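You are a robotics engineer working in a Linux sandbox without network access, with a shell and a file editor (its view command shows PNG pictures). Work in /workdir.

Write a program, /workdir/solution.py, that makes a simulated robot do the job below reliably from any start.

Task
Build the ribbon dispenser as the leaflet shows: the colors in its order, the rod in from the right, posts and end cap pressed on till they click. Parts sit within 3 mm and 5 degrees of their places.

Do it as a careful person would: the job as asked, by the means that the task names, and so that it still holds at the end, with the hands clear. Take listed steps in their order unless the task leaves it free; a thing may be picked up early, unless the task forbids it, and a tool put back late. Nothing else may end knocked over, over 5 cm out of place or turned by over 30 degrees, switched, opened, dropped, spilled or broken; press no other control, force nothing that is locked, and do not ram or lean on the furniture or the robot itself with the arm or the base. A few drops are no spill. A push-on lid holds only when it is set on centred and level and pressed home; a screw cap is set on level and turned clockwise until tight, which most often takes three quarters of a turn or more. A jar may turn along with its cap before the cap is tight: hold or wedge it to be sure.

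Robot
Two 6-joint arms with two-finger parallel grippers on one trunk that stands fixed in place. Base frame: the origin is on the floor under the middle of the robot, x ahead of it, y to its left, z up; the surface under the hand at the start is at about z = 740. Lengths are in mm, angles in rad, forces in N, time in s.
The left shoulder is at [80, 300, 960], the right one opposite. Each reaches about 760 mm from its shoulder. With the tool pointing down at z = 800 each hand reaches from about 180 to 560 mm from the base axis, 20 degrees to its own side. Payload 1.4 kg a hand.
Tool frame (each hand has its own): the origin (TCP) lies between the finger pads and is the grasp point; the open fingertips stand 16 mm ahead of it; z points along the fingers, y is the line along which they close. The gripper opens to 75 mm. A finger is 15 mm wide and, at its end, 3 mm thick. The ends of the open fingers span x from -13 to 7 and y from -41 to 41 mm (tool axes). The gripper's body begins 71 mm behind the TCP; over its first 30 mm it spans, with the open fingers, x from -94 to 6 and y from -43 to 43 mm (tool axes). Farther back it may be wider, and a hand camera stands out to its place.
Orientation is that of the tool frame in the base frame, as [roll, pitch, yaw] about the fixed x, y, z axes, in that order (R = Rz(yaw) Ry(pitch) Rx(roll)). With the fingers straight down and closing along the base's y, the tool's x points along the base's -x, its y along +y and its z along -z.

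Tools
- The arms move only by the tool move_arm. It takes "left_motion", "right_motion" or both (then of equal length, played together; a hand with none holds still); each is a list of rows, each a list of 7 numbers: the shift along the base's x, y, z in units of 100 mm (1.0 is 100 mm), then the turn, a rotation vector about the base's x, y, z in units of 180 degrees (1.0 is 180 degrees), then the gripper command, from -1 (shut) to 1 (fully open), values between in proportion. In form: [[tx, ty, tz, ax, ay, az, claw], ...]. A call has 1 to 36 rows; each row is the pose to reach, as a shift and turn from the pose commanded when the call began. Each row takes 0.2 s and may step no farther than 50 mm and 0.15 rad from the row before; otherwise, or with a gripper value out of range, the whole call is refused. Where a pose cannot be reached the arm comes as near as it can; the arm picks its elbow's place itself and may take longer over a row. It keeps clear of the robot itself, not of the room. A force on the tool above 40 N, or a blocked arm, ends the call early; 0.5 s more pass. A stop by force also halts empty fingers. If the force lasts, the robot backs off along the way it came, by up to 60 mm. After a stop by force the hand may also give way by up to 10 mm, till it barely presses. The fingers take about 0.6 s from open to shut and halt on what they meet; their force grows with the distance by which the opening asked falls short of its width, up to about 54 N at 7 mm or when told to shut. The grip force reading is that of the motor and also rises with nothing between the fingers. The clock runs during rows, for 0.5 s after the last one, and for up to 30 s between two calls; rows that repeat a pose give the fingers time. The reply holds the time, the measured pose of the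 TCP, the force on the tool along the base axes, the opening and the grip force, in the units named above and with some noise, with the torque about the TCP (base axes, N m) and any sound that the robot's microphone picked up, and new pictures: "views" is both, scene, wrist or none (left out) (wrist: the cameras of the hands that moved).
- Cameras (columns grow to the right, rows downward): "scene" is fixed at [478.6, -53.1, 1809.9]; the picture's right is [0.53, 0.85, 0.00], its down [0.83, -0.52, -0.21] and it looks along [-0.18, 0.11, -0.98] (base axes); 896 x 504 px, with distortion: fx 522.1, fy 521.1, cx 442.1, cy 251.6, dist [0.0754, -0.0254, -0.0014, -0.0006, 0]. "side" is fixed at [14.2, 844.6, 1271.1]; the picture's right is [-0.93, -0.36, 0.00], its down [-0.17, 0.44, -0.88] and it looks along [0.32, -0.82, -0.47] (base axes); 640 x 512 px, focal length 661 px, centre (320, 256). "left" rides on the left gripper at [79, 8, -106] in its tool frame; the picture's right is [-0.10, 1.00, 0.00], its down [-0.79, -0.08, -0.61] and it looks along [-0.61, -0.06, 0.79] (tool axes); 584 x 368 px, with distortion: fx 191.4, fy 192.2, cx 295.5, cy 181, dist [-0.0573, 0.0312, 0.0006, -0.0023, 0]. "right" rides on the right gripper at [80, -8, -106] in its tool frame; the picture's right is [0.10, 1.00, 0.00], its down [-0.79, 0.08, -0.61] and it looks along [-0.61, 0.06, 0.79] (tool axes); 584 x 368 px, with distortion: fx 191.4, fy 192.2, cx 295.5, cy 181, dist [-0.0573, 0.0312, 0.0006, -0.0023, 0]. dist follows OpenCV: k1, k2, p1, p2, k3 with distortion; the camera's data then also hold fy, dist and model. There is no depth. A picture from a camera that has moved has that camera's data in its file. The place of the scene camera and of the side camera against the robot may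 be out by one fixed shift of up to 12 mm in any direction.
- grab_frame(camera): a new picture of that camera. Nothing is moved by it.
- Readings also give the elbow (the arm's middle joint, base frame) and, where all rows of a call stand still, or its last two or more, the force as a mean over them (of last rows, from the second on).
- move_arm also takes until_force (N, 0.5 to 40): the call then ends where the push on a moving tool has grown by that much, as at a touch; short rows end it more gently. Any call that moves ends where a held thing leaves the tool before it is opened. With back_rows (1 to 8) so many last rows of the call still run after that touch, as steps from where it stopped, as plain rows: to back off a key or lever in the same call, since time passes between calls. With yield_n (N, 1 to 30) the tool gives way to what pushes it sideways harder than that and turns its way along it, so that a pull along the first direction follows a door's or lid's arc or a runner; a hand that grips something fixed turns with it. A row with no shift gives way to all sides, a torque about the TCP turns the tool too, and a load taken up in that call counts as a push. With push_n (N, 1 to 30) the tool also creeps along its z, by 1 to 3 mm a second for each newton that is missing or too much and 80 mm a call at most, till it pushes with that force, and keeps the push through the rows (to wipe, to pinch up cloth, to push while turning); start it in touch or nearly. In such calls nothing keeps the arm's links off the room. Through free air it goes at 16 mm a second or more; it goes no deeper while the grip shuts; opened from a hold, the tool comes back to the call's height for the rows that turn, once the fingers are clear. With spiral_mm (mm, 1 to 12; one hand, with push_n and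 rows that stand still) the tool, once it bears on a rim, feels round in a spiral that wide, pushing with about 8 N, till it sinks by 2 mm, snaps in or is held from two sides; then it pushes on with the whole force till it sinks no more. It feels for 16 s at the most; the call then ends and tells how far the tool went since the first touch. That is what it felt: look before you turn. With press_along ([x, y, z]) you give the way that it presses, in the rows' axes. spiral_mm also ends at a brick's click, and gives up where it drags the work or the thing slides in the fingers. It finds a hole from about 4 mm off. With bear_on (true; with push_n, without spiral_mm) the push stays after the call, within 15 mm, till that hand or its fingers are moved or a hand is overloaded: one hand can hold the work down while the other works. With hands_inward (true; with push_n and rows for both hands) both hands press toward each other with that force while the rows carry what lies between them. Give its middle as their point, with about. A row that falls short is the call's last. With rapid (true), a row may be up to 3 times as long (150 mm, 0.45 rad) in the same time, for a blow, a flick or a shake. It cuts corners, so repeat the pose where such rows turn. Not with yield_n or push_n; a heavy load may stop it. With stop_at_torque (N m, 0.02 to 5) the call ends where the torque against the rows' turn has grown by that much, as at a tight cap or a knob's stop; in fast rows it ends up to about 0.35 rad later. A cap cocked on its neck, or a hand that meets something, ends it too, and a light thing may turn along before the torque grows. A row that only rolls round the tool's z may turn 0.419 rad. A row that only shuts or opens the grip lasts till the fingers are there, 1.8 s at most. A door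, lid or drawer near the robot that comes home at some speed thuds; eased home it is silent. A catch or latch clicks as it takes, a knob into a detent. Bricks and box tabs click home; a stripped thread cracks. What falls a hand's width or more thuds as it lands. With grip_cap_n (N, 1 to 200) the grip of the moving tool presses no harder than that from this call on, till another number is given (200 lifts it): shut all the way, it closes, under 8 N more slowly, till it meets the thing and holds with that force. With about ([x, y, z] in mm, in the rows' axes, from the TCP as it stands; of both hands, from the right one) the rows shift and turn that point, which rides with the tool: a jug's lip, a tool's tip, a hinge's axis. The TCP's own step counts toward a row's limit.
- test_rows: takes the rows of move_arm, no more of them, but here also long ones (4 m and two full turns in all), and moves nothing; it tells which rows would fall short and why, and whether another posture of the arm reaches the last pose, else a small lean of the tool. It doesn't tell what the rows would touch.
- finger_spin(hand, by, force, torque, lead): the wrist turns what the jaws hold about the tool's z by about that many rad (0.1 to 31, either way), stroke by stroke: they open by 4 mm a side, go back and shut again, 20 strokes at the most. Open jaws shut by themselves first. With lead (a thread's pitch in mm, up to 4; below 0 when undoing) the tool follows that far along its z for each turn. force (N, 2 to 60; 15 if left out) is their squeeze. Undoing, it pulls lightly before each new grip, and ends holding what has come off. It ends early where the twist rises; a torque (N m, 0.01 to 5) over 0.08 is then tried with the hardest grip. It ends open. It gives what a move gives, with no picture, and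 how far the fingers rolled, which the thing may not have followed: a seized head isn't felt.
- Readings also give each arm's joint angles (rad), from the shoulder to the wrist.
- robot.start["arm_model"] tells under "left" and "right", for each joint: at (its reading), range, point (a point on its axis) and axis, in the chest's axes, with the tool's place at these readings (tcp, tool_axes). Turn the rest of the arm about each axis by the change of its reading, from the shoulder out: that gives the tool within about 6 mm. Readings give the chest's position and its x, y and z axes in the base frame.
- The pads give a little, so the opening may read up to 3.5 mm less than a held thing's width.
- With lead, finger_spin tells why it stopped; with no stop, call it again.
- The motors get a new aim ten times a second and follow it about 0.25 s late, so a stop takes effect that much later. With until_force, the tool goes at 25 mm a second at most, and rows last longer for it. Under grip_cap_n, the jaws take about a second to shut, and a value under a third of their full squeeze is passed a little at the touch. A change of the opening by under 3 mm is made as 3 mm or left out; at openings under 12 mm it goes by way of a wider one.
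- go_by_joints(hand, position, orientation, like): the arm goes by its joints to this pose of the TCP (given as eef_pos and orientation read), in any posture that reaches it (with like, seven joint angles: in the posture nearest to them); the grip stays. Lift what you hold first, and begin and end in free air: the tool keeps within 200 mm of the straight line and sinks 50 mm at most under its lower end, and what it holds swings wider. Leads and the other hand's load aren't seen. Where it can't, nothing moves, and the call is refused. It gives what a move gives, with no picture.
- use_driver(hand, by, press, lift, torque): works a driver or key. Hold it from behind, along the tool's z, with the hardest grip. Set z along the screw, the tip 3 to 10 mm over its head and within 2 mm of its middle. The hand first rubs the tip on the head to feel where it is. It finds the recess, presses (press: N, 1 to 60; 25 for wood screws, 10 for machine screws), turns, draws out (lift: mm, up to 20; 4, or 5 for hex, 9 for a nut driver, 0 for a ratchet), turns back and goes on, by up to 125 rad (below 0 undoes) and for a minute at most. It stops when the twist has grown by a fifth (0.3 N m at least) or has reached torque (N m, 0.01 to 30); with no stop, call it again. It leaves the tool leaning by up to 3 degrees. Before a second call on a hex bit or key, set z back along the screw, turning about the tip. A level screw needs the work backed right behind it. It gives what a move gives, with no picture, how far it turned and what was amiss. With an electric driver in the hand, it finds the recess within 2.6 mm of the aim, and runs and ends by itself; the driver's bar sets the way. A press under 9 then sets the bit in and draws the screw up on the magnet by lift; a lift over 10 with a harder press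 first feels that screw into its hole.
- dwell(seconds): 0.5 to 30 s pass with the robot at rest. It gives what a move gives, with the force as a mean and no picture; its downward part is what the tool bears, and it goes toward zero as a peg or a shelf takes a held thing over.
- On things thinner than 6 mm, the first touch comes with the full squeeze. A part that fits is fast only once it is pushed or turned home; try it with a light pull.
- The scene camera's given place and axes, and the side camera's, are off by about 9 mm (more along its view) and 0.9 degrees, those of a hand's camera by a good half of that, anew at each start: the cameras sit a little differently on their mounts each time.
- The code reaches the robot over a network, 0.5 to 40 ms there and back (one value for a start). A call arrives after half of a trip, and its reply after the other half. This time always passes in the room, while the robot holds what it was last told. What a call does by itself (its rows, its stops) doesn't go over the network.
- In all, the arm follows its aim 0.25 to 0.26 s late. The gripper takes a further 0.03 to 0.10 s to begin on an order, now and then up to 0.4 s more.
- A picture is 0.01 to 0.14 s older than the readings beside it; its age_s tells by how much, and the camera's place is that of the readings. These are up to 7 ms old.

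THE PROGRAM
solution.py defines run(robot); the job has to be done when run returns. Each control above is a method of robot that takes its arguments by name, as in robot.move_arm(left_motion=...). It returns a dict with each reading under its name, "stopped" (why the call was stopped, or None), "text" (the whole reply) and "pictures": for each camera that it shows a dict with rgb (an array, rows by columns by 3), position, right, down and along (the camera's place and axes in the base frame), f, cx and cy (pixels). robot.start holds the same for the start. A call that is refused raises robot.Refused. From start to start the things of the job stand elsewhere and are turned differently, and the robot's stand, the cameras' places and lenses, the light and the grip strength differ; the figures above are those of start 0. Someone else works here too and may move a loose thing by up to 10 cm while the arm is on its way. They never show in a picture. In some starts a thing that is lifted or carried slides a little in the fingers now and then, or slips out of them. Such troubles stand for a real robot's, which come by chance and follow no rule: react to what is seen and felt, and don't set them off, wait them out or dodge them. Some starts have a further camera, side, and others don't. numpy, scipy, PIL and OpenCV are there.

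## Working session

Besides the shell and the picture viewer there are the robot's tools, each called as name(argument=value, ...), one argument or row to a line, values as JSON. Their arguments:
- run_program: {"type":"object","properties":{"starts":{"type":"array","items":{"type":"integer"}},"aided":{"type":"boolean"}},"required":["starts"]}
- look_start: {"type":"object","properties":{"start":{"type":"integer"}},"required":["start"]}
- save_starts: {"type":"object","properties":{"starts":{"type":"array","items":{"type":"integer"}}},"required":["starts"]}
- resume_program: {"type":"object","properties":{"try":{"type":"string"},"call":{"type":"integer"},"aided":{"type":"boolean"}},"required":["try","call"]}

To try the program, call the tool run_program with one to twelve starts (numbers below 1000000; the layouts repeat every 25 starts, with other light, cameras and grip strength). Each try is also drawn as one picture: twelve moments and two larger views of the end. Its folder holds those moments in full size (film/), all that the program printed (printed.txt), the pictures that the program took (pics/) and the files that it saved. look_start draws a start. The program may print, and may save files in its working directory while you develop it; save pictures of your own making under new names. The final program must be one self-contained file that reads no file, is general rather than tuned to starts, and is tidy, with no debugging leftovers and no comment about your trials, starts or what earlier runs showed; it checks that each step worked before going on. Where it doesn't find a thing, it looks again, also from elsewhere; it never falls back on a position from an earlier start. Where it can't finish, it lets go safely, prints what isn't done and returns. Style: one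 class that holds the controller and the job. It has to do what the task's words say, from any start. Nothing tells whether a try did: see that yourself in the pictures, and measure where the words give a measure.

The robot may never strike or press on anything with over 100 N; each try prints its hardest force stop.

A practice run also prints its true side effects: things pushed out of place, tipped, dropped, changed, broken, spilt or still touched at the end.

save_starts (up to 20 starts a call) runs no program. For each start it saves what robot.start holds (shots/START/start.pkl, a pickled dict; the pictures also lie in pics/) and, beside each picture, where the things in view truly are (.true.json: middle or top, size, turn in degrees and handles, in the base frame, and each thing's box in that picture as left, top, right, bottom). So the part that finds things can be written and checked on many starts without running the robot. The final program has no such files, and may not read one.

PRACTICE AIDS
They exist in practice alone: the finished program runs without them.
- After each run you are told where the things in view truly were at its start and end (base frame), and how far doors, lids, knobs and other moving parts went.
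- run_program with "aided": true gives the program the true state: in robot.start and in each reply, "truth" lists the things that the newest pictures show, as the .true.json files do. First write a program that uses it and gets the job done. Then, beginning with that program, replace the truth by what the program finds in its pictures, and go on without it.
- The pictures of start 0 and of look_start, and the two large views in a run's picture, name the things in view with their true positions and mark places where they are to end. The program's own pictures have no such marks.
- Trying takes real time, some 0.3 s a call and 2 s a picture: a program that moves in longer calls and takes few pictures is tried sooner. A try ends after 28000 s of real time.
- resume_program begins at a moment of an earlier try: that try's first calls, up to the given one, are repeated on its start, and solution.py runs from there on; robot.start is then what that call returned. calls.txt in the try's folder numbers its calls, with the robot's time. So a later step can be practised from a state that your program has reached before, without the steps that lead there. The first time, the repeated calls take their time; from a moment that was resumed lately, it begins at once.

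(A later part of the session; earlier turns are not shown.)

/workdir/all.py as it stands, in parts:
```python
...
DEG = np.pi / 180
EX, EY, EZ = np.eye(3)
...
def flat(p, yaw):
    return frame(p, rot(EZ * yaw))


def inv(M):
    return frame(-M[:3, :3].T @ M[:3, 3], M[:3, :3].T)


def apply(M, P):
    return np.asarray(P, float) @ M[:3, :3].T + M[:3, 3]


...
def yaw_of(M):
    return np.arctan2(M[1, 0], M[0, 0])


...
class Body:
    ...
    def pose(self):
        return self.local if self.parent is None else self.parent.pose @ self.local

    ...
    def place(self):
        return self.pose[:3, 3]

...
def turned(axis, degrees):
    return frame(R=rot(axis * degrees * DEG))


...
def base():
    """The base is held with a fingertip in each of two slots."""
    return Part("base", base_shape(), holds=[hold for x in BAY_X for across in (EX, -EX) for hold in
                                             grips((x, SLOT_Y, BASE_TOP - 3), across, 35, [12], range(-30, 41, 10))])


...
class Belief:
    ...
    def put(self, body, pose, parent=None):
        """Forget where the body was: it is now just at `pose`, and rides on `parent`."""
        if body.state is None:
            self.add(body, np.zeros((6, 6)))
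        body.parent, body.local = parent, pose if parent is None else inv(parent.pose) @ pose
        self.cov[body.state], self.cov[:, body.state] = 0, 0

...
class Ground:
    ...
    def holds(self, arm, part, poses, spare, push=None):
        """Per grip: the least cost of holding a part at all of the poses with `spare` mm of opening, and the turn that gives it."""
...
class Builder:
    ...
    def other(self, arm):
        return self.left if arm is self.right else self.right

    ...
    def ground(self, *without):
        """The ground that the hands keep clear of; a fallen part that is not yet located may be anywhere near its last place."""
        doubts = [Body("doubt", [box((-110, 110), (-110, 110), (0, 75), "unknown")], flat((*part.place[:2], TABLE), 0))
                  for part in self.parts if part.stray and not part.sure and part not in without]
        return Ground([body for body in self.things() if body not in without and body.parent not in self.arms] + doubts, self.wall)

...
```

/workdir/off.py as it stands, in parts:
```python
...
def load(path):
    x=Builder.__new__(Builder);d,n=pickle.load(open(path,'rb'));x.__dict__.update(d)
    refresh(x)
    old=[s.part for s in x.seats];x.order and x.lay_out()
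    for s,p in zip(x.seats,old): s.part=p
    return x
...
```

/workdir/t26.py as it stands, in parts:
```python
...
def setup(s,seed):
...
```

```bash
cd /workdir && cat src/a_geo.py src/b_arm.py src/d_belief.py
```

```text
import functools
import itertools

import cv2
import numpy as np
from scipy.spatial import ConvexHull
from scipy.spatial.transform import Rotation

DEG = np.pi / 180
EX, EY, EZ = np.eye(3)
TABLE = 740.0


# ---------------------------------------------------------------- rigid motions

def unit(v):
    v = np.asarray(v, float)
    return v / np.maximum(np.linalg.norm(v, axis=-1, keepdims=True), 1e-12)


def rot(v):
    """The rotation matrix of a rotation vector."""
    return cv2.Rodrigues(np.asarray(v, float))[0]


def rotvec(R):
    return Rotation.from_matrix(R).as_rotvec()


def frame(p=(0, 0, 0), R=None):
    M = np.eye(4)
    M[:3, 3] = p
    if R is not None:
        M[:3, :3] = R
    return M


def flat(p, yaw):
    return frame(p, rot(EZ * yaw))


def inv(M):
    return frame(-M[:3, :3].T @ M[:3, 3], M[:3, :3].T)


def apply(M, P):
    return np.asarray(P, float) @ M[:3, :3].T + M[:3, 3]


def apply_all(frames, P):
    return P @ frames[:, :3, :3].transpose(0, 2, 1) + frames[:, None, :3, 3]


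def nudge(d):
    """The motion of six numbers: a shift and a rotation vector."""
    return frame(d[:3], rot(d[3:]))


def gap(A, B):
    """The six numbers that lead from frame A to frame B, in A's axes."""
    D = inv(A) @ B
    return np.r_[D[:3, 3], rotvec(D[:3, :3])]


def adjoint(M):
    """Takes a small motion in the axes of frame M to the same motion about the origin."""
    A = np.zeros((6, 6))
    A[:3, :3] = A[3:, 3:] = M[:3, :3]
    A[:3, 3:] = np.cross(M[:3, 3], M[:3, :3].T).T
    return A


def shifted(M, d):
    """One frame or an array of them, shifted by d."""
    M = M.copy()
    M[..., :3, 3] += d
    return M


def turn_onto(a, b):
    """The least rotation that takes direction a to direction b."""
    return rot(unit(np.cross(a, b)) * np.arctan2(np.linalg.norm(np.cross(a, b)), np.dot(a, b)))


def grid(*axes):
    """All combinations of the values along some axes, one to a row."""
    return np.array(list(itertools.product(*axes)), float)


def spaced(first, last, pitch):
    return np.linspace(first, last, int(np.ceil(abs(last - first) / pitch)) + 1)


def yaw_of(M):
    return np.arctan2(M[1, 0], M[0, 0])


def wrap(a):
    return (a + np.pi) % (2 * np.pi) - np.pi


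def squared(R):
    u, _, v = np.linalg.svd(R)
    return u @ v


def sigma(shift, turn):
    """Standard deviations of a pose from millimetres and degrees."""
    return np.r_[np.broadcast_to(shift, 3), np.broadcast_to(turn, 3) * DEG].astype(float)


# ---------------------------------------------------------------- the arms

UPPER_ARM, FOREARM, WRIST = 264.0, (245.0, 60.0), 74.0
ELBOW_STRAIGHT = np.arctan2(FOREARM[1], FOREARM[0])
TOOL_FROM_WRIST = np.array([44.0, 0.0, 166.3])
TOOL_AHEAD = np.array([[0, 0, 1.0], [0, 1, 0], [-1, 0, 0]])
TOOL_DOWN = np.diag([-1.0, 1, -1])
JOINT_LOW = np.array([-2.58, -1.535, 0.035, -1.535, -1.535, -2.059])
JOINT_HIGH = np.array([2.58, 2.059, 3.054, 1.535, 1.535, 2.059])
JOINT_STIFFNESS = np.array([80.0, 80.0, 80.0, 10.0, 10.0, 10.0])


def chain(side, q):
    """The tool's frame, and each joint's point and axis. q is as `joints` gives it; side is 1 (left) or -1."""
    R, p = rot(EZ * q[0]), np.array([60.0, 300.0 * side, 960.0])
    points, axes = [p], [EZ]
    links = ((20, 0, 0), (0, 0, UPPER_ARM), (FOREARM[0], 0, FOREARM[1]), (WRIST, 0, 0), (0, 0, 0))
    for link, axis, angle in zip(links, (EY, EY, EY, EZ, EX), (q[1], q[2] - np.pi / 2, q[3], q[4], q[5])):
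        p = p + R @ link
        points.append(p)
        axes.append(R @ axis)
        R = R @ rot(axis * angle)
    R = R @ TOOL_AHEAD
    return frame(p + R @ TOOL_FROM_WRIST, R), np.array(points), np.array(axes)


def joints(side, M):
    """Joint angles (elbow up) for one tool frame or an array of them."""
    w = M[..., :3, 3] - M[..., :3, :3] @ TOOL_FROM_WRIST - (60.0, 300.0 * side, 960.0)
    swing = np.arctan2(w[..., 1], w[..., 0])
    c, s = np.cos(swing)[..., None], np.sin(swing)[..., None]
    x, y, z = np.moveaxis(M[..., :3, :3] @ TOOL_AHEAD.T, -2, 0)
    ahead, across = c * x + s * y, c * y - s * x
    pitch = np.arctan2(-z[..., 0], ahead[..., 0])
    bend, roll = np.arcsin(np.clip(across[..., 0], -1, 1)), np.arctan2(-across[..., 2], across[..., 1])
    out, up = np.hypot(w[..., 0], w[..., 1]) - 20 - WRIST * np.cos(pitch), w[..., 2] + WRIST * np.sin(pitch)
    span, fore = np.hypot(out, up), np.hypot(*FOREARM)
    fold = np.arccos(np.clip((span ** 2 - UPPER_ARM ** 2 - fore ** 2) / (2 * UPPER_ARM * fore), -1, 1))
    shoulder = np.arctan2(out, up) - np.arctan2(fore * np.sin(fold), UPPER_ARM + fore * np.cos(fold))
    elbow = fold + ELBOW_STRAIGHT
    return np.stack([swing, shoulder, elbow, pitch - shoulder - elbow + np.pi / 2, bend, roll], -1)


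def gravity_torques(side, q):
    """The torque of the arm's own weight on each joint, in N m."""
    M, p, axes = chain(side, q)
    middles = np.array([(p[1] + p[2]) / 2, (p[2] + p[3]) / 2, p[3], apply(M, (-44, 0, -110))])
    masses = np.array([1.2, 1.0, 0.4, 1.0]) * (np.arange(6)[:, None] <= (1, 2, 2, 5))
    lever = np.einsum("jk,jkc->jc", masses, middles - p[:, None])
    return 0.00981 * (lever[:, 0] * axes[:, 1] - lever[:, 1] * axes[:, 0])


def hand_axes(yaw, lean=0.0, toward=None):
    """Fingers down with the camera looking toward `yaw`, then leaning by `lean` toward the bearing `toward`."""
    toward = yaw if toward is None else toward
    return rot(lean * np.array([np.sin(toward), -np.cos(toward), 0])) @ rot(EZ * yaw) @ TOOL_DOWN


# ---------------------------------------------------------------- where things are

FEW_EDGES = 5


class Arm(Body):
    """A hand. Its frame follows from the motors' readings and the arm's faults, which the pictures tell.

    The faults: six joint offsets, six joint sags per N m, the mount's shift and turn, and a rest in the tool's axes.
    """

    USUAL = np.r_[np.array([0, 5, -1, 8, 0, 0, 0, 0.7, 0.4, 8.7, 15, 0]) / 1000, 0, 0, 0, 0, -0.0142, 0, np.zeros(6)]
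    REST = sigma(0.42, 0.09)
    SPREAD = np.r_[np.array([6, 9, 9, 48, 22, 28, 0.01, 0.5, 0.8, 3, 3, 0.01]) / 1000, sigma(1.3, (0.15, 0.25, 0.03)), REST]
    BACKLASH = np.array([2.1, 0.3, 0.1, 0.5, 0.5, 0.6]) / 1000

    def __init__(self, name, side):
        super().__init__(name, palm_shape())
        self.side, self.shoulder = side, frame((60.0, 300.0 * side, 960.0))
        self.fingers = [Body("finger", finger_shape(s), parent=self) for s in (-1, 1)]
        self.camera = Body(name, parent=self)
        self.faults, self.slack = self.USUAL.copy(), np.zeros(6)
        self.q = joints(side, frame((430.0, 320.0 * side, 850.0), TOOL_DOWN))
        middle, points, axes = chain(side, self.q)
        self.levers = np.cross(axes, middle[:3, 3] - points).T
        self.faults[12:15] = middle[:3, 3] - self.tool(self.q)[:3, 3]
        self.local = self.tool(self.q)
        self.width, self.opening, self.views = 75.0, 75.0, 0
        self.held, self.seat, self.grasp, self.mishaps = None, None, 0.0, 0
        self.command, self.heading, self.astray = self.q, np.zeros(6), False
        self.aim, self.load = self.q, np.zeros(6)
        self.droop, self.friction = np.zeros(6), np.array([3, 10, 5, 3, 4, 5]) / 1000

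    def prior(self):
        """The faults' covariance: together they leave the TCP nearly right in the middle of the work space."""
        tie = np.eye(24)
        tie[12:15] -= (adjoint(frame(-self.place)) @ self.twists())[:3]
        tie[12:15, 12:15], tie[12:15, 18:] = np.eye(3), 0
        return tie @ np.diag(self.SPREAD ** 2) @ tie.T

    def bend(self, q):
        """By how much the joints truly differ from the readings q."""
        return self.faults[:6] + self.faults[6:12] * gravity_torques(self.side, q) - self.BACKLASH * self.slack

    def mount(self):
        return self.shoulder @ nudge(self.faults[12:18]) @ inv(self.shoulder)

    def shortfall(self, q):
        """The readings make up for the joints' offsets by a shift that fades as the arm stretches. Gives what is lost of it."""
        shift, fold = -self.levers @ self.faults[:6], q[..., 2] - ELBOW_STRAIGHT
        swing, lean = q[..., 0], q[..., 1] + fold / 2
        outward = np.sin(lean) * (np.cos(swing) * shift[0] + np.sin(swing) * shift[1]) + np.cos(lean) * shift[2]
        return 1.25 * np.clip(1 - 22 * fold / (np.abs(outward) + 1e-6), 0, 1)[..., None] * shift

    def tool(self, q):
        return shifted(self.mount() @ chain(self.side, q + self.bend(q))[0] @ nudge(self.faults[18:]), -self.shortfall(q))

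    def unsagged(self, frames, rounds):
        """The joint readings for one tool frame or an array of them, apart from the joints' sag."""
        frames, lost = inv(self.mount()) @ frames @ inv(nudge(self.faults[18:])), 0
        for _ in range(rounds):
            q = joints(self.side, shifted(frames, lost)) - self.faults[:6]
            lost = self.shortfall(q)
            if not lost.any():
                break
        return q

    def readings_for(self, M):
        """The joint readings at which the tool truly is at M, or as near to it as the limits allow."""
        q = self.unsagged(M, 7)
        return np.clip(q + self.faults[:6] - self.bend(q), JOINT_LOW + (0, 0, 0.4, 0, 0, 0), JOINT_HIGH)

    def room(self, frames):
        """For an array of tool frames: the angle left to the nearest limit. Below 0 a frame is out of reach."""
        q = self.unsagged(frames, 3)
        return np.minimum(np.minimum(q - JOINT_LOW, JOINT_HIGH - q).min(-1), (q[..., 2] - ELBOW_STRAIGHT - 0.35) / 2)

    def twists(self):
        _, points, axes = chain(self.side, self.q + self.bend(self.q))
        turns = adjoint(self.mount()) @ np.vstack([np.cross(points, axes).T, axes.T])
        return np.hstack([turns, turns * gravity_torques(self.side, self.q), adjoint(self.shoulder), adjoint(self.local)])

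    def correct(self, d):
        self.faults += d
        self.local = self.tool(self.q)

    def yielding(self, q, wrench):
        """By how much the command has to lead the joints q for the TCP to give a force (N) and a torque (N m)."""
        M, points, axes = chain(self.side, q)
        torques = np.cross(axes, M[:3, 3] - points) @ wrench[:3] / 1000 + axes @ wrench[3:]
        return torques * (1 / JOINT_STIFFNESS + self.faults[6:12])

    def balls(self, q):
        """The arm at readings q as balls: rows of x, y, z and radius."""
        M, points, axes = chain(self.side, q)
        links = np.concatenate([np.linspace(a, b, 5) for a, b in zip(points[1:4], points[2:5])] + [[points[4] + 55 * axes[4]]])
        return np.r_[np.c_[links, np.full(len(links), 48.0)], np.c_[apply(M, HAND_BALLS[:, :3]), HAND_BALLS[:, 3]]]

    def set_width(self, width):
        self.width = width
        for finger, s in zip(self.fingers, (-1, 1)):
            finger.local = frame((0, s * width / 2, 0))


class Belief:
    """An extended Kalman filter over the frames of bodies, fed by the edges that pictures show."""

    def __init__(self):
        self.cov, self.bodies = np.zeros((0, 0)), []
        self.random = np.random.default_rng(0)

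    def add(self, body, cov):
        n = len(self.cov)
        body.state = slice(n, n + len(cov))
        self.cov = np.pad(self.cov, (0, len(cov)))
        self.cov[n:, n:] = cov
        self.bodies.append(body)

    def put(self, body, pose, parent=None):
        """Forget where the body was: it is now just at `pose`, and rides on `parent`."""
        if body.state is None:
            self.add(body, np.zeros((6, 6)))
        body.parent, body.local = parent, pose if parent is None else inv(parent.pose) @ pose
        self.cov[body.state], self.cov[:, body.state] = 0, 0

    def loosen(self, body, spread):
        """Add to the doubt about a body's frame: six standard deviations, or a matrix whose columns are such motions."""
        spread = np.diag(spread) if spread.ndim == 1 else spread
        self.cov[body.state, body.state][-6:, -6:] += spread @ spread.T

    def copy(self):
        return self.cov.copy(), [(b, b.parent, b.local, b.faults.copy() if isinstance(b, Arm) else None) for b in self.bodies]

    def restore(self, copy):
        self.cov = copy[0].copy()
        for body, body.parent, body.local, faults in copy[1]:
            if faults is not None:
                body.faults = faults.copy()

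    def moved(self, arm, q):
        """An arm has new readings; the part of its error that no fault explains is partly a new one."""
        keep = np.exp(-np.abs(q - arm.q).sum() / 0.6)
        rest = slice(arm.state.stop - 6, arm.state.stop)
        self.cov[rest] *= keep
        self.cov[:, rest] *= keep
        self.loosen(arm, arm.REST * np.sqrt(1 - keep ** 2) * (1 + np.linalg.norm(arm.shortfall(q)) / 3))
        arm.faults[18:] *= keep
        arm.slack = np.clip(arm.slack + (q - arm.q) / 0.003, -1, 1)
        arm.q = q
        arm.local = arm.tool(q)

    def motion(self, body, against):
        """How the unknowns move a body against another, in the body's axes."""
        T = np.zeros((6, len(self.cov)))
        for sign, end in ((1, body), (-1, against)):
            for link in end.line():
                if link.state is not None:
                    T[:, link.state] += sign * link.twists()
        return adjoint(inv(body.pose)) @ T

    def doubt(self, body, against):
        H = self.motion(body, against)
        return np.sqrt(np.diag(H @ self.cov @ H.T))

    def see(self, picture, bodies, scene, least=0.5, limit=30.0):
        """Fit bodies to a picture, within `limit` pixels. Gives the share of their edges that was found, and how many show.

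        A fit with a share below `least` is taken back.
        """
        before, total = None, np.zeros(len(self.cov))
        for _ in range(5):
            edges = Edges(picture, bodies, scene)
            if edges.trust.sum() < FEW_EDGES:
                share = 0.0
                break
            before = before or self.copy()
            J, H, noise = self.linearise(edges, bodies)
            S, mean = H @ self.cov @ H.T + noise, -H @ total
            reach = min(2 + 2.5 * np.sqrt(np.percentile(np.sum(J @ S * J, 1), 80)), limit)
            edges.search(reach)
            z, info, pull, share = self.best_fit(edges, J, S, mean, reach)
            gain = self.cov @ H.T @ np.linalg.inv(np.eye(len(S)) + info @ S)
            step = gain @ (pull - info @ mean) - total
            total += step
            for body in self.bodies:
                body.correct(step[body.state])
            shift = np.sqrt(np.mean((J @ z) ** 2))
            if shift < 0.7 and reach < 8:
                break
            limit = min(3 + shift / 3, 7.0, limit)
        if share >= least:
            self.cov -= gain @ info @ (H @ self.cov)
            self.cov = (self.cov + self.cov.T) / 2
        elif before:
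            self.restore(before)
        return share, edges.trust.sum()

    def confirm(self, picture, part, scene, slack):
        """As `see`, for a part that may have shifted by `slack` since it was last seen."""
        before = self.copy()
        near = self.see(picture, [part], scene)
        if near[0] > 0.8 or near[1] < FEW_EDGES:
            return near
        after = self.copy()
        self.restore(before)
        self.loosen(part, slack)
        far = self.see(picture, [part], scene)
        if far[0] > max(0.4 + 0.6 * near[0], 0.5):
            return far
        self.restore(after)
        return near

    def linearise(self, edges, bodies):
        """Per body seven numbers: its motion against the camera, and how much fatter than its shape it looks.

        J takes them to the edge points' moves, H takes the unknowns to them, and `noise` is what this view adds.
        """
        camera, J, H, noise = edges.picture.camera, np.zeros((len(edges.point), 7 * len(bodies))), [], []
        for k, body in enumerate(bodies):
            own, M = edges.body == k, inv(camera.pose) @ body.pose
            point, normal = edges.point[own], edges.normal[own]
            seen = apply(M, point)
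            slope = np.stack([np.sum((edges.picture.pixels(seen + 0.01 * M[:3, i]) - edges.pixel[own]) * normal, 1) / 0.01
                              for i in range(3)], 1)
            J[own, 7 * k:7 * k + 7] = np.c_[slope, np.cross(point, slope), edges.outward[own]]
            H += [self.motion(body, camera), np.zeros((1, len(self.cov)))]
            blur = 0.08 + 0.15 * np.linalg.norm(M[:3, 3]) / edges.picture.focal[0] + body.glare
            noise += [blur] * 3 + [blur / max(s.radius for s in body.solids)] * 3 + [0.25]
        return J, np.vstack(H), np.diag(noise) ** 2

    def best_fit(self, edges, J, S, mean, reach):
        """The likeliest motion z of the bodies, with the information that the edges give and the share of them found."""
        firm, weight = np.linalg.inv(S), edges.trust
        begins, first = [np.zeros(len(S))], reach / 2
        if reach > 7:
            first = max(reach / 5, 1.5)
            draws = self.random.standard_normal((400, len(S))) @ np.linalg.cholesky(S).T
            few = self.random.permutation(len(J))[:120]
            miss = (edges.offset[few] - (draws @ J[few].T)[..., None]) / first
            merit = (edges.worth[few] * np.exp(-0.5 * miss ** 2)).max(2) @ weight[few]
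            begins += list(draws[np.argsort(-merit)[:8]])
        fits = []
        for z in begins:
            for width in np.geomspace(first, 0.8, 7):
                offset, suit = edges.match(J @ z, width)
                firmness = weight * suit / (0.75 * width) ** 2
                info, pull = J.T @ (J * firmness[:, None]), J.T @ (firmness * offset)
                z = np.linalg.solve(info + firm, pull + firm @ mean)
            found = edges.match(J @ z, 1.0)[1] @ weight
            fits.append((found - 0.25 * (z - mean) @ firm @ (z - mean), z, info, pull, found / weight.sum()))
        return max(fits, key=lambda fit: fit[0])[1:]
```

```bash
cd /workdir && cat src/c_view.py src/c_wfind.py; cat off.py; cat lg.sh mk.sh
```

```text
# ---------------------------------------------------------------- pictures

class Picture:
    """One picture with its lens, its camera and the hands that may show in it. `pose` is the camera's frame as the robot gave it."""

    def __init__(self, data, camera=None, hands=()):
        self.rgb, self.camera, self.hands = np.asarray(data["rgb"], np.float32), camera, list(hands)
        self.focal = np.array([data["f"], data.get("fy", data["f"])], float)
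        self.centre = np.array([data["cx"], data["cy"]], float) - 0.5
        self.lens = np.array(data.get("dist", np.zeros(5)), float)
        self.size, self.tint = np.array(self.rgb.shape[1::-1]), None
        self.pose = frame(data["position"], squared(np.array([data["right"], data["down"], data["along"]]).T))
        corners = self.rays(np.array([(0, 0), (1, 0), (0, 1), (1, 1)]) * self.size)
        self.field = (corners[:, :2] / corners[:, 2:]).max(0), (corners[:, :2] / corners[:, 2:]).min(0)

    def freeze(self):
        """Keep the camera and the hands where they are now, so that the picture stays of use when the arms move on."""
        self.camera, *self.hands = (Body(body.name, body.solids, body.pose) for body in [self.camera] + self.hands)
        return self

    def bend(self, xy):
        k1, k2, p1, p2, k3 = self.lens
        x, y = xy[..., 0], xy[..., 1]
        r = x * x + y * y
        g = 1 + r * (k1 + r * (k2 + r * k3))
        return np.stack([x * g + 2 * p1 * x * y + p2 * (r + 2 * x * x), y * g + p1 * (r + 2 * y * y) + 2 * p2 * x * y], -1)

    def pixels(self, Q):
        """Pixels of points in the camera's frame; those out of its field are held near its rim."""
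        xy = Q[..., :2] / np.maximum(Q[..., 2:], 1e-3)
        return self.bend(np.clip(xy, 1.25 * self.field[1], 1.25 * self.field[0])) * self.focal + self.centre

    def rays(self, uv):
        """Unit rays through pixels, in the camera's frame."""
        aim = (np.asarray(uv, float) - self.centre) / self.focal
        xy = aim.copy()
        for _ in range(12):
            xy += 0.7 * (aim - self.bend(xy))
        return unit(np.concatenate([xy, np.ones_like(xy[..., :1])], -1))

    def project(self, points):
        """Pixels of points in the room."""
        return self.pixels(apply(inv(self.camera.pose), points))

    def trace(self, uv, bodies):
        """What shows at some pixels: their rays in the room's axes, and all that `cast` tells."""
        rays = self.rays(uv) @ self.camera.pose[:3, :3].T
        return rays, *cast(bodies, self.camera.place, rays)

    def inside(self, uv, margin=2):
        return np.all((uv >= margin) & (uv <= self.size - 1 - margin), -1)

    def read(self, uv, image=None):
        """Colours at an array (n, m, 2) of pixels."""
        return cv2.remap(self.rgb if image is None else image, uv.astype(np.float32), None, cv2.INTER_LINEAR,
                         borderMode=cv2.BORDER_REPLICATE)


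class Body:
    """A thing, a hand or a camera. `local` is its frame in that of its parent; `glare` is by how much reflections shift its edges."""

    def __init__(self, name, solids=(), local=None, parent=None):
        self.name, self.solids, self.parent = name, list(solids), parent
        self.local = np.eye(4) if local is None else local
        self.state, self.lost = None, False
        self.glare = 0.25 * max((solid.girth for solid in self.solids), default=0)

    @property
    def pose(self):
        return self.local if self.parent is None else self.parent.pose @ self.local

    @property
    def place(self):
        return self.pose[:3, 3]

    def line(self):
        """The body and those that it rides on."""
        return [self] + ([] if self.parent is None else self.parent.line())

    def twists(self):
        """How each of the body's own unknowns moves it, as columns of twists about the origin."""
        return adjoint(self.pose)

    def correct(self, d):
        self.local = self.local @ nudge(d)


def cast(bodies, eye, rays):
    """What rays from one point meet first: distance, index of the body, material and the face's upward part."""
    with np.errstate(divide="ignore"):
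        depth = np.where(rays[:, 2] < 0, (TABLE - eye[2]) / rays[:, 2], np.inf)
    owner = np.full(len(rays), -1)
    material = np.where(np.isfinite(depth), MATERIAL["table"], MATERIAL["unknown"])
    upward = np.ones(len(rays))
    for index, body in enumerate(bodies):
        M = body.pose
        start, local = M[:3, :3].T @ (eye - M[:3, 3]), rays @ M[:3, :3]
        for solid in body.solids:
            to = solid.middle - start
            spare = to @ to - solid.radius ** 2
            near = np.flatnonzero(local @ to > np.sqrt(spare)) if spare > 0 else np.arange(len(rays))
            room = solid.offsets - solid.normals @ start
            front = np.flatnonzero(room < 0)
            if not len(near) or not len(front):
                continue
            slope = local[near] @ solid.normals.T
            enter = room[front] / np.minimum(slope[:, front], -1e-9)
            face, t = enter.argmax(1), enter.max(1)
            hit = (t < depth[near]) & np.all(slope * t[:, None] <= room + 1e-4, 1)
            where = near[hit]
            depth[where], owner[where], material[where] = t[hit], index, solid.material
            upward[where] = solid.normals[front[face[hit]]] @ M[2, :3]
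    return depth, owner, material, upward


def expected_tint(material, upward):
    """Mean and spread of the colour of faces; those that look sideways get less light."""
    tint, spread = TINT[material].copy(), TINT_SPREAD[material].copy()
    aside = np.clip(1 - upward, 0, 1.2)
    tint[:, 0] -= 0.5 * aside ** 1.3
    spread = np.hypot(spread, aside[:, None] * (0.2, 0.03, 0.04))
    return tint, spread


class Edges:
    """Points on the edges of bodies as a camera should see them, with the change of colour across each.

    Where the colours on the two sides are much alike, the edge is `vague`: any step in brightness will do.
    """

    def __init__(self, picture, bodies, scene, spacing=3.0):
        self.picture = picture
        to_eye = inv(picture.camera.pose)
        found = [self.outline(k, solid, to_eye @ body.pose, spacing) for k, body in enumerate(bodies) for solid in body.solids if solid.trust > 0]
        self.body, self.trust, self.girth, self.point, self.pixel, self.normal, far = (np.concatenate(part) for part in zip(*found))
        across = np.concatenate([self.pixel + s * self.normal for s in (0, -1.3, 1.3)])
        depth, owner, material, upward = (a.reshape(3, -1) for a in picture.trace(across, scene)[1:])
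        (tint_a, spread_a), (tint_b, spread_b) = (expected_tint(material[s], upward[s]) for s in (1, 2))
        step, variance = tint_b - tint_a, spread_a ** 2 + spread_b ** 2 + 0.015 ** 2
        contrast = np.sqrt(np.sum(step ** 2 / variance, 1))
        own, streak = np.array([scene.index(b) for b in bodies])[self.body], self.girth > 0
        self.girth *= picture.focal[0] / far
        self.vague, self.outward = (contrast < 2.5) | streak, ((owner[1] == own).astype(float) - (owner[2] == own)) * ~streak
        self.filter = np.where(self.vague[:, None], (2.0, 3.3, 1.4), (step / variance) @ TO_TINT / np.maximum(contrast, 1)[:, None] ** 2)
        self.trust *= np.where(streak, 1, np.clip(contrast / 4, 0.3, 1))
        clear = np.all((owner[1:] == own) | (depth[1:] > far - 3 - 0.03 * far), 0) & np.any(owner[1:] == own, 0) & (depth[0] > far - 0.6)
        marked = np.all(material[1:] != MATERIAL["unknown"], 0) & ((contrast > 1.3) | (material[1] != material[2]))
        self.keep(np.where(streak, owner[0] == own, clear & marked))

    def outline(self, k, solid, M, spacing):
        """Evenly spaced points on the outline and the creases of one solid, or on its core; its frame in the camera is M."""
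        front = solid.normals @ inv(M)[:3, 3] > solid.offsets
        a, b = front[solid.face_a], front[solid.face_b]
        ends = solid.core if solid.girth else solid.ends[(a != b) | (a & b & solid.sharp)]
        cuts = np.ceil(np.linalg.norm(ends[:, 1] - ends[:, 0], axis=1) / 8).astype(int)
        edge = np.repeat(np.arange(len(ends)), cuts)
        step = (ends[edge, 1] - ends[edge, 0]) / cuts[edge, None]
        begin = ends[edge, 0] + step * (np.arange(len(edge)) - (np.cumsum(cuts) - cuts)[edge])[:, None]
        near, far = (self.picture.pixels(apply(M, P)) for P in (begin, begin + step))
        length = np.linalg.norm(far - near, axis=1) * (self.picture.inside(near) | self.picture.inside(far))
        total = np.cumsum(length)
        marks = np.arange(spacing / 2, total[-1] if len(total) else 0, spacing)
        at = np.searchsorted(total, marks)
        point = begin[at] + step[at] * (1 - (total[at] - marks) / length[at])[:, None]
        seen = apply(M, point)
        pixel = self.picture.pixels(seen)
        along = unit(self.picture.pixels(apply(M, point + 0.02 * step[at])) - pixel)
        good = self.picture.inside(pixel, 4) & (seen[:, 2] > 15)
        n = good.sum()
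        return (np.full(n, k), np.full(n, float(solid.trust)), np.full(n, solid.girth), point[good], pixel[good],
                along[good] @ np.array([[0, 1.0], [-1, 0]]), np.linalg.norm(seen[good], axis=1))

    def keep(self, which):
        for name, value in list(vars(self).items()):
            if isinstance(value, np.ndarray):
                setattr(self, name, value[which])

    def search(self, reach, count=4):
        """The best steps of the right colour, or streaks, within `reach` pixels of each point: their offsets and worth."""
        end = np.ceil(reach + self.girth.max()) + 2
        s = np.arange(-end, end + 0.1, 0.5)
        line = self.pixel[:, None] + s[None, :, None] * self.normal[:, None]
        along = self.normal[:, None, ::-1] * (1, -1)
        colour = sum(self.picture.read(line + t * along) for t in (-1, 0, 1)) / 3 + 6
        s, mean = s[3:-3], (colour[:, 6:] + colour[:, :-6]) / 2
        wide = np.einsum("nsc,nc->ns", np.log(colour[:, 6:] / colour[:, :-6]), self.filter)
        slopes = np.array([np.einsum("nsc,nc->ns", (colour[:, 4 + i:len(s) + 4 + i] - colour[:, 2 + i:len(s) + 2 + i]) / mean, self.filter)
                           for i in (-1, 0, 1)])
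        sign = np.where(self.vague[:, None], np.sign(slopes[1]), 1)
        response, strength = slopes * sign, np.minimum(wide * sign, 2.5 * slopes[1] * sign)
        if (streak := self.girth > 0).any():
            window = np.maximum(1 - ((s[:, None] - s) / (self.girth[streak, None, None] + 1.5)) ** 2, 0)
            rise, fall = (np.einsum("nij,nj->ni", window, np.maximum(k * slopes[1, streak] - 0.1, 0)) for k in (1, -1))
            strength[streak] = 0.5 * rise * fall / (rise + fall + 1e-6)
            response[:, streak] = [np.roll(strength[streak], k, 1) for k in (1, 0, -1)]
        before, here, after = response
        peak = (here > before) & (here >= after) & self.picture.inside(line[:, 3:-3], 1)
        strength = np.where(peak, np.clip(strength, 0, 1), 0)
        fine = 0.25 * (before - after) / np.minimum(before - 2 * here + after, -1e-9)
        order = np.argsort(-strength * np.exp(-0.5 * (s / (2 * reach)) ** 2), 1)[:, :count]
        self.offset = np.take_along_axis(s + np.clip(fine, -0.25, 0.25), order, 1)
        self.worth = np.clip((np.take_along_axis(strength, order, 1) - 0.1 - 0.1 * self.vague[:, None]) / 0.45, 0, 1)

    def match(self, moved, width):
        """For points moved along their normals: the offset of the step that suits each best, and how well (0 to 1)."""
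        suit = self.worth * np.exp(-0.5 * ((self.offset - moved[:, None]) / width) ** 2)
        best = suit.argmax(1)[:, None]
        return np.take_along_axis(self.offset, best, 1)[:, 0], np.take_along_axis(suit, best, 1)[:, 0]


# ---------------------------------------------------------------- finding things by their colour

def tints(picture, scene):
    """A picture's log colours against those of the table in it."""
    if picture.tint is not None:
        return picture.tint
    logs = np.log(cv2.GaussianBlur(picture.rgb, (0, 0), 0.7) + 6) @ TO_TINT.T.astype(np.float32)
    uv = grid(*(np.arange(4, n - 4, 9) for n in picture.size)).astype(int)
    rays, depth, owner, _, _ = picture.trace(uv, scene)
    x, y, _ = (picture.camera.place + rays * np.minimum(depth, 1e4)[:, None]).T
    bare = (owner < 0) & (x > 250) & (x < 800) & (np.abs(y) < 560)
    sample = logs[uv[:, 1], uv[:, 0]][bare if bare.sum() > 20 else slice(None)][:1500]
    kin = np.exp(-0.5 * np.sum(((sample[:, None] - sample) / (0.25, 0.035, 0.035)) ** 2, 2))
    kin = kin[np.argmax(kin.sum(1) * np.exp(sample[:, 0]))]
    picture.tint = logs - kin @ sample / kin.sum()
    return picture.tint


def unlikeness(tint, material, upward=0.7):
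    """The squared distance of colours from that of a material, in spreads that allow for shade and cast."""
    mean, spread = expected_tint(np.atleast_1d(material), np.atleast_1d(upward))
    return np.sum(((tint - mean) / np.hypot(spread, (0.3, 0.035, 0.04))) ** 2, -1)


def colour_gain(picture, part, others):
    """How much better a part accounts for the colours within its outline than what lies behind it, in squares of 3 pixels."""
    uv = picture.project(apply(part.pose, part.points))
    pitch = max(np.sqrt(np.prod(np.ptp(uv, axis=0)) / 1200), 1.0)
    uv = grid(*(np.arange(low, high + 1, pitch) for low, high in zip(uv.min(0), uv.max(0))))
    uv = uv[picture.inside(uv)]
    if not len(uv):
        return 0.0
    tint = picture.read(uv[None], tints(picture, others))[0]
    _, far, _, *behind = picture.trace(uv, others)
    _, near, owner, *own = picture.trace(uv, [part])
    gain = np.minimum(unlikeness(tint, *behind), 10) - np.minimum(unlikeness(tint, *own), 10)
    return gain[(owner == 0) & (near < far)].sum() / 10 * (pitch / 3) ** 2


def coloured(picture, material, scene):
    """The pixels of a material's colour that the scene does not account for."""
    tint = tints(picture, scene)
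    misfit = unlikeness(tint, material)
    v, u = np.nonzero(misfit < 7)
    *_, behind, upward = picture.trace(np.c_[u, v], scene)
    mask = np.zeros(misfit.shape, np.uint8)
    mask[v, u] = (misfit[v, u] < unlikeness(tint[v, u], behind, upward) - 2) & (behind != MATERIAL["hand"])
    return cv2.morphologyEx(mask, cv2.MORPH_OPEN, np.ones((2, 2)))


def outlined(picture, scene):
    """The pixels on edges where the scene has a plain face."""
    light = cv2.GaussianBlur(tints(picture, scene)[..., 0], (0, 0), 0.7)
    slope = np.stack(np.gradient(light)[::-1], -1)
    v, u = np.nonzero(np.linalg.norm([slope, slope - cv2.GaussianBlur(slope, (0, 0), 4)], axis=-1).min(0) > 0.018)
    sides = [np.array(picture.trace(np.c_[u, v] + s * unit(slope[v, u]), scene)[2:]) for s in (-4, 0, 4)]
    mask = np.zeros(light.shape, np.uint8)
    mask[v, u] = np.all(np.ptp(sides, axis=0) < 0.1, 0) & (sides[1][1] < MATERIAL["hand"]) & (sides[1][2] > 0.9)
    return cv2.morphologyEx(mask, cv2.MORPH_OPEN, np.ones((2, 2)))


def patches(picture, material, scene):
    """Patches in which a thing of some material may lie: each one's rays and the height under it."""
    masks = [(coloured(picture, material, scene), 3)]
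    if material in (MATERIAL["white"], MATERIAL["steel"]):
        masks.append((outlined(picture, scene), 7))
    for mask, bridge in masks:
        v, u = np.nonzero(mask)
        rays, depth, *_ = picture.trace(np.c_[u, v], scene)
        x, y, z = (picture.camera.place + rays * np.minimum(depth, 1e4)[:, None]).T
        mask[v, u] = (x > 150) & (x < 950) & (np.abs(y) < 780)
        count, labels = cv2.connectedComponents(cv2.dilate(mask, np.ones((bridge, bridge))))
        label = (labels * mask)[v, u]
        for k in 1 + np.flatnonzero(np.bincount(label, minlength=count)[1:] > 9):
            yield rays[label == k], np.percentile(z[label == k], 30)


def guesses(picture, part, scene):
    """Frames in which a part would fill the patches of its colour, the likeliest first."""
    outline = np.concatenate([s.points for s in part.solids if s.material == part.solids[0].material])
    start, found = picture.camera.place, []
    for rays, floor in patches(picture, part.solids[0].material, scene):
        for stance in part.stances:
            level = floor + np.mean(apply(stance, outline)[:, 2])
            spots = (start + rays * (level - start[2]) / rays[:, 2:])[:, :2]
            middle, _, angle = cv2.minAreaRect(spots.astype(np.float32))
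            for yaw in angle * DEG + part.bearings(stance):
                M = flat((*middle, floor), yaw)
                sight = apply(M @ stance, outline) - start
                shape = (start + sight * (level - start[2]) / sight[:, 2:])[:, :2] @ M[:2, :2]
                size = np.ptp(shape, axis=0)
                low, high = np.percentile(spots @ M[:2, :2], (0.3, 99.7), 0) - (shape.min(0), shape.max(0))
                if np.all((high - low > -0.65 * size) & (high - low < 1.2 * size + 10)):
                    ways = [(a, b) if abs(b - a) > 10 + 0.05 * s else ((a + b) / 2,) for a, b, s in zip(low, high, size)]
                    found += [(np.sum(np.abs(high - low) / (size + 10)), M @ frame((*d, 0)) @ stance) for d in grid(*ways)]
    return [M for _, M in sorted(found, key=lambda guess: guess[0])]


def ribbon_order(picture, scene, places):
    """The ribbon colour at each of four sets of points, or None where the picture leaves a doubt."""
    uv = picture.project(places)
    tint = picture.read(uv, tints(picture, scene))[..., 1:]
    hues = TINT[[MATERIAL[colour] for colour in RIBBONS], 1:]
    strength = np.minimum(np.linalg.norm(tint, axis=-1) / 0.3, 1) * picture.inside(uv)
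    votes = np.mean(strength[..., None] * np.exp(8 * (unit(tint) @ unit(hues).T - 1)), 1)
    ranked = sorted((votes[range(4), order].sum(), order) for order in itertools.permutations(range(4)))
    return [RIBBONS[k] for k in ranked[-1][1]] if ranked[-1][0] - ranked[-2][0] > 0.25 else None


def find_leaflet(picture):
    """The frame in which the leaflet's print matches a picture best, and how well (0 to 1)."""
    best, score = np.array([650.0, 30.0, -np.pi / 2]), 0.0
    scale = picture.focal[0] / np.linalg.norm(picture.camera.place - (*best[:2], TABLE))
    light = np.log(picture.rgb.min(2) + 20)
    dark = np.minimum(cv2.morphologyEx(light, cv2.MORPH_BLACKHAT, np.ones((int(75 * scale) | 1,) * 2)), 0.8)
    dark = np.maximum(dark - cv2.morphologyEx(dark, cv2.MORPH_OPEN, np.ones((int(25 * scale) | 1,) * 2)) / 2, 0)
    for pitch, steps in ((16.0, (15, 22, 6)), (10.0, (3, 3, 3)), (6.0, (3, 3, 3))):
        u, v = grid(spaced(-200, 200, pitch * 1.3), spaced(15, 290, pitch * 1.3)).T
        ink = sum(shade * np.clip(0.5 + np.minimum(u - a, b - u) / pitch, 0, 1) * np.clip(0.5 + np.minimum(v - c, d - v) / pitch, 0, 1)
                  for a, b, c, d, shade in SHEET_PRINT)
        step = np.array([pitch, pitch, pitch / 160]) * (pitch / 16)
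        trials = best + grid(*(np.arange(-n, n + 1) for n in steps)) * step
        turned = np.exp(1j * trials[:, 2:]) * (on_sheet(u, v)[:, :2] @ (1, 1j)) + trials[:, :2] @ [[1], [1j]]
        points = np.stack(np.broadcast_arrays(turned.real, turned.imag, TABLE + on_sheet(u, v)[:, 2]), -1)
        uv = picture.project(points)
        seen, shade = picture.inside(uv), picture.read(uv, cv2.GaussianBlur(dark, (0, 0), 0.4 * pitch * scale))
        count = seen.sum(1, keepdims=True) + 1
        a, b = (seen * (w - np.sum(w * seen, 1, keepdims=True) / count) for w in (ink, shade))
        match = np.sum(a * b, 1) / np.sqrt((np.sum(a * a, 1) + 0.5) * (np.sum(b * b, 1) + 0.5)) * seen.mean(1) ** 0.2
        best, score = trials[match.argmax()], match.max()
    return flat((*best[:2], TABLE), best[2]), score
"""offline: load a state pickle with the current code"""
import sys,types,pickle,os,glob,time
code=''.join(open(f).read() for f in sorted(glob.glob('/workdir/src/*.py')))
m=types.ModuleType('<run_path>');exec(compile(code,'all.py','exec'),m.__dict__);sys.modules['<run_path>']=m
open('/workdir/all.py','w').write(code)
globals().update({k:v for k,v in m.__dict__.items() if not k.startswith('__')})
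np.set_printoptions(precision=2,suppress=True,linewidth=170)
def nm(o):
    return '<%d %d %d|yaw %d lean %d side %d>'%(*o[:3,3],np.arctan2(-o[0,1],o[1,1])/DEG,np.arctan2(-o[2,0],-o[2,2])/DEG,np.arcsin(np.clip(o[2,1],-1,1))/DEG)
_x=open('/workdir/xlib.py').read();exec(_x[_x.index('def refresh'):_x.index('def run(')])
def load(path):
    x=Builder.__new__(Builder);d,n=pickle.load(open(path,'rb'));x.__dict__.update(d)
    refresh(x)
    old=[s.part for s in x.seats];x.order and x.lay_out()
    for s,p in zip(x.seats,old): s.part=p
    return x
import json
def pic(path,camera=None,hands=()):
    d=json.load(open(path+'.json'));d['rgb']=cv2.imread(path+'.png')[...,::-1];return Picture(d,camera,hands)
def nominal_mount(run,arm):
    """camera pose in the read tool frame"""
    import glob
    d=pickle.load(open('/workdir/shots/%d/start.pkl'%int(run.split('start')[1]),'rb'))
    T=frame(d[arm.name+'_eef_pos'],Rotation.from_euler('xyz',d[arm.name+'_orientation']).as_matrix())
    return inv(T)@Picture(d['pictures'][arm.name]).pose
def pose_arm(x,run,arm,p):
    x.belief.moved(arm,joints(arm.side,p.pose@inv(nominal_mount(run,arm))))
def d6(d): return np.r_[d[:3],d[3:]/DEG]
def overlay(x,pic,out,k=2,bodies=None):
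    sc=x.scene(pic);E=Edges(pic,bodies or [b for b in sc if b.state is not None and b not in x.arms and b is not x.leaflet],sc);E.search(3)
    im=cv2.resize(pic.rgb[...,::-1].astype(np.uint8),None,fx=k,fy=k,interpolation=cv2.INTER_CUBIC)
    o,s=E.match(np.zeros(len(E.pixel)),1.0)
    for p,ss in zip(E.pixel,s):
        q=(p+.5)*k-.5
        cv2.circle(im,tuple(np.round(q*16).astype(int)),14,(0,255,0) if ss>.5 else (0,200,255) if ss>.15 else (0,0,255),-1,cv2.LINE_AA,4)
    cv2.imwrite(out,im)
class Fake:
    def __init__(s,n): s.start=pickle.load(open('/workdir/shots/%d/start.pkl'%n,'rb'))
def snap(run,n,x=None):
    """builder as it was just after picture n was taken; picture; focus; truth"""
    f=open(f'/workdir/runs/{run}/snap{n:03d}.pkl','rb');L,cam,d,truth,_=pickle.load(f)
    try: focus=pickle.load(f)
    except EOFError: focus=[]
    if x is None:
        r=Fake(int(run.split('start')[1])%25)
        if 'side' not in [b[0] for b in L['bodies']]: r.start['pictures'].pop('side',None)
        else: r.start['pictures'].setdefault('side',r.start['pictures']['scene'])
        x=Builder(r)
    B=x.belief
    if len(L['bodies'])>len(B.bodies): B.put(x.leaflet,np.eye(4))
    B.cov=L['cov'].copy()
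    for b,(name,state,par,local,v) in zip(B.bodies,L['bodies']):
        assert b.name==name,(b.name,name);b.parent=None if par is None else B.bodies[par];b.local=local;b.__dict__.update({k:(w.copy() if isinstance(w,np.ndarray) else w) for k,w in v.items()})
    for a,h in zip(x.arms,L['held']): a.held=None if h is None else x.parts[h];a.set_width(a.width)
    x.order,x.edge,x.wall=L['order'],L['edge'],L['wall']
    if L['seated']:
        x.lay_out()
        for s,k in zip(x.seats,L['seated']): s.part=None if k is None else x.parts[k]
    d=dict(d);d['rgb']=cv2.imdecode(d['rgb'],1);c=(x.cameras|{a.name:a.camera for a in x.arms})[cam]
    return x,Picture(d,c,x.hands),[x.parts[k] for k in focus],truth
#!/bin/sh
# compact log: lg.sh run [from-pattern] [lines]
cut -c1-${W:-150} runs/$1/log.txt | awk -v p="$2" 'p==""||$0~p{f=1} f' | grep -v '^    v[0-9]* [lrs] \[' | grep -v '^       \[' | grep -v "${X:-truth}" | grep -v ' prepare \| vantage -> ([0-9]\|park \| shut ' | sed 's/ doubt.*//; s/ F \[.*//; s/yaw //g; s/lean //g; s/side //g' | head -${3:-200}
#!/bin/sh
cat src/*.py xlib.py $1 > solution.py && python3 -c "import ast;ast.parse(open('solution.py').read())"
```

```bash
cd /workdir && ./mk.sh && cat > t27.py <<'E'
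from t26 import *
for s in range(25):
    x=setup(s,100+s);T={}
    L=[]
    for f in glob.glob(f'shots/{s}/pics/*.true.json')+glob.glob(f'shots/{s+25}/pics/*.true.json'):
        d=json.load(open(f));d=d if isinstance(d,list) else d.get('things',d.get('truth'))
        for t in d:
            if 'post' in t['name']: T[tuple(t['centre'])]=t
    print(s,'board',x.rod_board.place[:2].round(),round(yaw_of(x.rod_board.pose)/DEG),'wall',round(x.wall),[(apply(inv(x.rod_board.pose),c).round().astype(int).tolist(),t['yaw'],t['tilt']) for c,t in T.items()])
E
python3 t27.py
```

```text
0 board [ 370. -271.] -84 wall -667 [([-79, -89, 16], 145.0, 90), ([5, -65, 16], -117.0, 90)]
1 board [ 556. -288.] -84 wall -690 [([-85, -101, 16], -104.0, 90), ([-7, -82, 16], -121.0, 89)]
2 board [ 445. -306.] -94 wall -715 [([-81, -70, 23], 86.0, 0), ([-15, -85, 16], 5.0, 90)]
3 board [ 362. -279.] -89 wall -670 [([-54, -94, 16], -12.0, 90), ([-30, -72, 16], 37.0, 90)]
4 board [ 454. -147.] -71 wall -543 [([-87, -47, 16], -52.0, 90), ([-22, -63, 16], 155.0, 90)]
5 board [ 480. -267.] -101 wall -670 [([-63, -101, 16], -45.0, 93), ([-47, -49, 16], 168.0, 90)]
6 board [ 396. -197.] -83 wall -618 [([-52, -126, 8], -178.0, 90), ([-42, -49, 16], 28.0, 90)]
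7 board [ 414. -239.] -85 wall -630 [([-89, -137, 8], 141.0, 93), ([-43, -70, 16], -4.0, 90)]
8 board [ 409. -222.] -93 wall -618 [([-85, -103, 16], -24.0, 93), ([21, -81, 16], -147.0, 90), ([21, -82, 16], -147.0, 90)]
9 board [ 448. -304.] -78 wall -701 [([-88, -91, 16], 115.0, 90), ([-30, -65, 16], -86.0, 90)]
10 board [ 495. -211.] -92 wall -617 [([-58, -68, 16], 23.0, 90), ([9, -72, 16], -40.0, 90)]
11 board [ 531. -319.] -93 wall -734 [([-96, -82, 16], -9.0, 90), ([-38, -62, 16], -116.0, 90)]
12 board [ 417. -238.] -90 wall -624 [([-80, -70, 23], 90.0, 0), ([-40, -69, 16], -162.0, 90)]
13 board [ 479. -323.] -84 wall -722 [([-112, -93, 16], 133.0, 90), ([-49, -45, 16], 164.0, 90)]
14 board [ 365. -109.] -90 wall -513 [([-109, -89, 16], -153.0, 90), ([-44, -42, 16], -90.0, 90)]
15 board [ 468. -110.] -72 wall -520 [([-89, -42, 16], -95.0, 90), ([-27, -29, 16], 48.0, 90)]
16 board [ 413. -321.] -97 wall -721 [([-80, -70, 23], 83.0, 0), ([-44, -73, 16], 125.0, 90)]
17 board [ 562. -253.] -67 wall -669 [([-35, -72, 16], -42.0, 90), ([16, -37, 16], -161.0, 90)]
18 board [ 447. -299.] -79 wall -681 [([-63, -80, 16], -33.0, 90), ([2, -79, 16], -11.0, 90)]
19 board [ 547. -230.] -81 wall -636 [([-80, -69, 23], 99.0, 0), ([-26, -67, 16], 136.0, 90)]
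20 board [ 449. -139.] -82 wall -523 [([-49, -69, 16], 174.0, 90), ([-12, -45, 16], 8.0, 90)]
21 board [ 358. -321.] -87 wall -729 [([-84, -104, 16], -162.0, 90), ([-40, -54, 16], -27.0, 90)]
22 board [ 441. -329.] -79 wall -730 [([-80, -90, 16], 45.0, 90), ([-44, -85, 16], 1.0, 90)]
23 board [ 369. -259.] -66 wall -634 [([-116, -89, 16], -20.0, 90), ([-66, -112, 16], 167.0, 90)]
24 board [ 504. -281.] -90 wall -673 [([-84, -109, 16], 140.0, 90), ([19, -89, 16], 2.0, 90)]
```

```bash
cd /workdir && cat > t28.py <<'E'
from t26 import *
import sys
for s in map(int,sys.argv[1:]):
  x=setup(s,100+s)
  for seat in x.seats[:9]:
      spare = [part for part in seat.parts if all(part is not other.part for other in x.seats)]
      part=spare[0];x.belief.put(part,x.base.pose@seat.local,x.base);seat.part=part
  for p in x.posts:
    print(s,p.place.round(),apply(inv(x.rod_board.pose),p.place).round())
    if p.place[2]>760: continue
    g=x.ground(p);P=p.place
    for yaw in range(0,360,30):
        x.belief.put(p,flat(P,yaw*DEG)@turned(EY,90))
        out=[]
        for a in x.arms:
            c,_=g.holds(a,p,[p.pose],16);c2,_=g.holds(a,p,[p.pose],8)
            out.append((sorted(set((np.flatnonzero(np.isfinite(c))%36*10).tolist())),int(np.isfinite(c2).sum())))
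        print('   ',yaw,out)
E
python3 t28.py 0 3 | cut -c1-220
```

```text
0 [ 273. -201.  756.] [-79. -89.  16.]
    0 [([], 1), ([270, 280, 290, 300], 7)]
    30 [([270, 280, 290], 3), ([270, 280, 290, 300], 7)]
    60 [([50, 60], 5), ([230, 240, 250, 260, 270, 280, 290], 14)]
    90 [([], 0), ([270, 280, 290, 300], 8)]
    120 [([], 0), ([], 0)]
    150 [([], 0), ([90, 100, 110, 270], 6)]
    180 [([270], 2), ([90, 100, 110, 120], 8)]
    210 [([90, 100, 110], 4), ([90, 100, 110], 5)]
    240 [([], 0), ([100], 0)]
    270 [([], 0), ([], 0)]
    300 [([230, 240, 250], 6), ([60, 70, 80, 90, 100, 110, 230, 240, 250, 260, 270, 280, 290, 300], 22)]
    330 [([], 0), ([270, 280, 290], 7)]
0 [ 306. -282.  756.] [  5. -65.  16.]
    0 [([], 0), ([], 0)]
    30 [([], 0), ([], 0)]
    60 [([], 0), ([90, 100, 110, 220, 230, 240, 250, 260, 270, 280, 290], 22)]
    90 [([40, 50], 4), ([60, 70, 80, 90, 100, 110, 230, 240, 250, 260, 270, 280, 290, 300], 27)]
    120 [([40, 50], 4), ([40, 50, 60, 70, 80, 90, 100, 110, 260, 270, 280, 290, 300], 26)]
    150 [([], 0), ([70, 80, 90, 100, 110], 10)]
    180 [([], 0), ([70, 80, 90, 100, 110], 9)]
    210 [([], 0), ([], 0)]
    240 [([], 0), ([], 0)]
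    270 [([], 0), ([50, 60, 70, 90, 110, 270], 7)]
    300 [([220, 230], 4), ([80, 90, 100, 110, 120, 220, 230, 240, 250, 260, 270, 280, 290], 26)]
    330 [([], 0), ([], 0)]
3 [ 267. -227.  756.] [-54. -94.  16.]
    0 [([], 0), ([270], 1)]
    30 [([], 0), ([], 0)]
    60 [([], 0), ([], 0)]
    90 [([40, 50, 60], 6), ([70, 80, 260, 270, 280, 290, 300], 15)]
    120 [([50, 60], 3), ([50, 60, 70, 80, 90, 100, 250, 260, 270, 280, 290], 18)]
    150 [([], 0), ([], 0)]
    180 [([], 0), ([], 0)]
    210 [([], 0), ([], 6)]
    240 [([230, 240], 3), ([70, 80, 90, 100, 110, 120], 13)]
    270 [([220, 230, 240], 6), ([50, 60, 70, 80, 90, 100, 110, 120, 250, 260, 270, 280], 24)]
    300 [([240], 1), ([70, 80, 90, 100, 240, 250, 260, 270, 280, 290], 18)]
    330 [([], 0), ([270, 280], 3)]
3 [ 289. -250.  756.] [-30. -72.  16.]
    0 [([], 0), ([], 0)]
    30 [([], 0), ([], 0)]
    60 [([], 0), ([90, 100, 230, 240, 250, 260, 270, 280, 290], 12)]
    90 [([40, 50], 4), ([60, 70, 80, 90, 100, 110, 230, 240, 250, 260, 270, 280, 290], 25)]
    120 [([40, 50], 4), ([40, 50, 60, 70, 80, 90, 100, 110, 260, 270, 280, 290], 22)]
    150 [([], 0), ([90, 100], 4)]
    180 [([], 0), ([], 8)]
    210 [([], 0), ([], 0)]
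    240 [([], 0), ([], 0)]
    270 [([], 1), ([40, 50, 60, 70, 90, 270, 280, 290], 20)]
    300 [([220, 230, 240], 5), ([80, 90, 100, 220, 230, 240, 250, 260, 270, 280, 290], 20)]
    330 [([], 0), ([260, 270, 280, 290], 8)]
```

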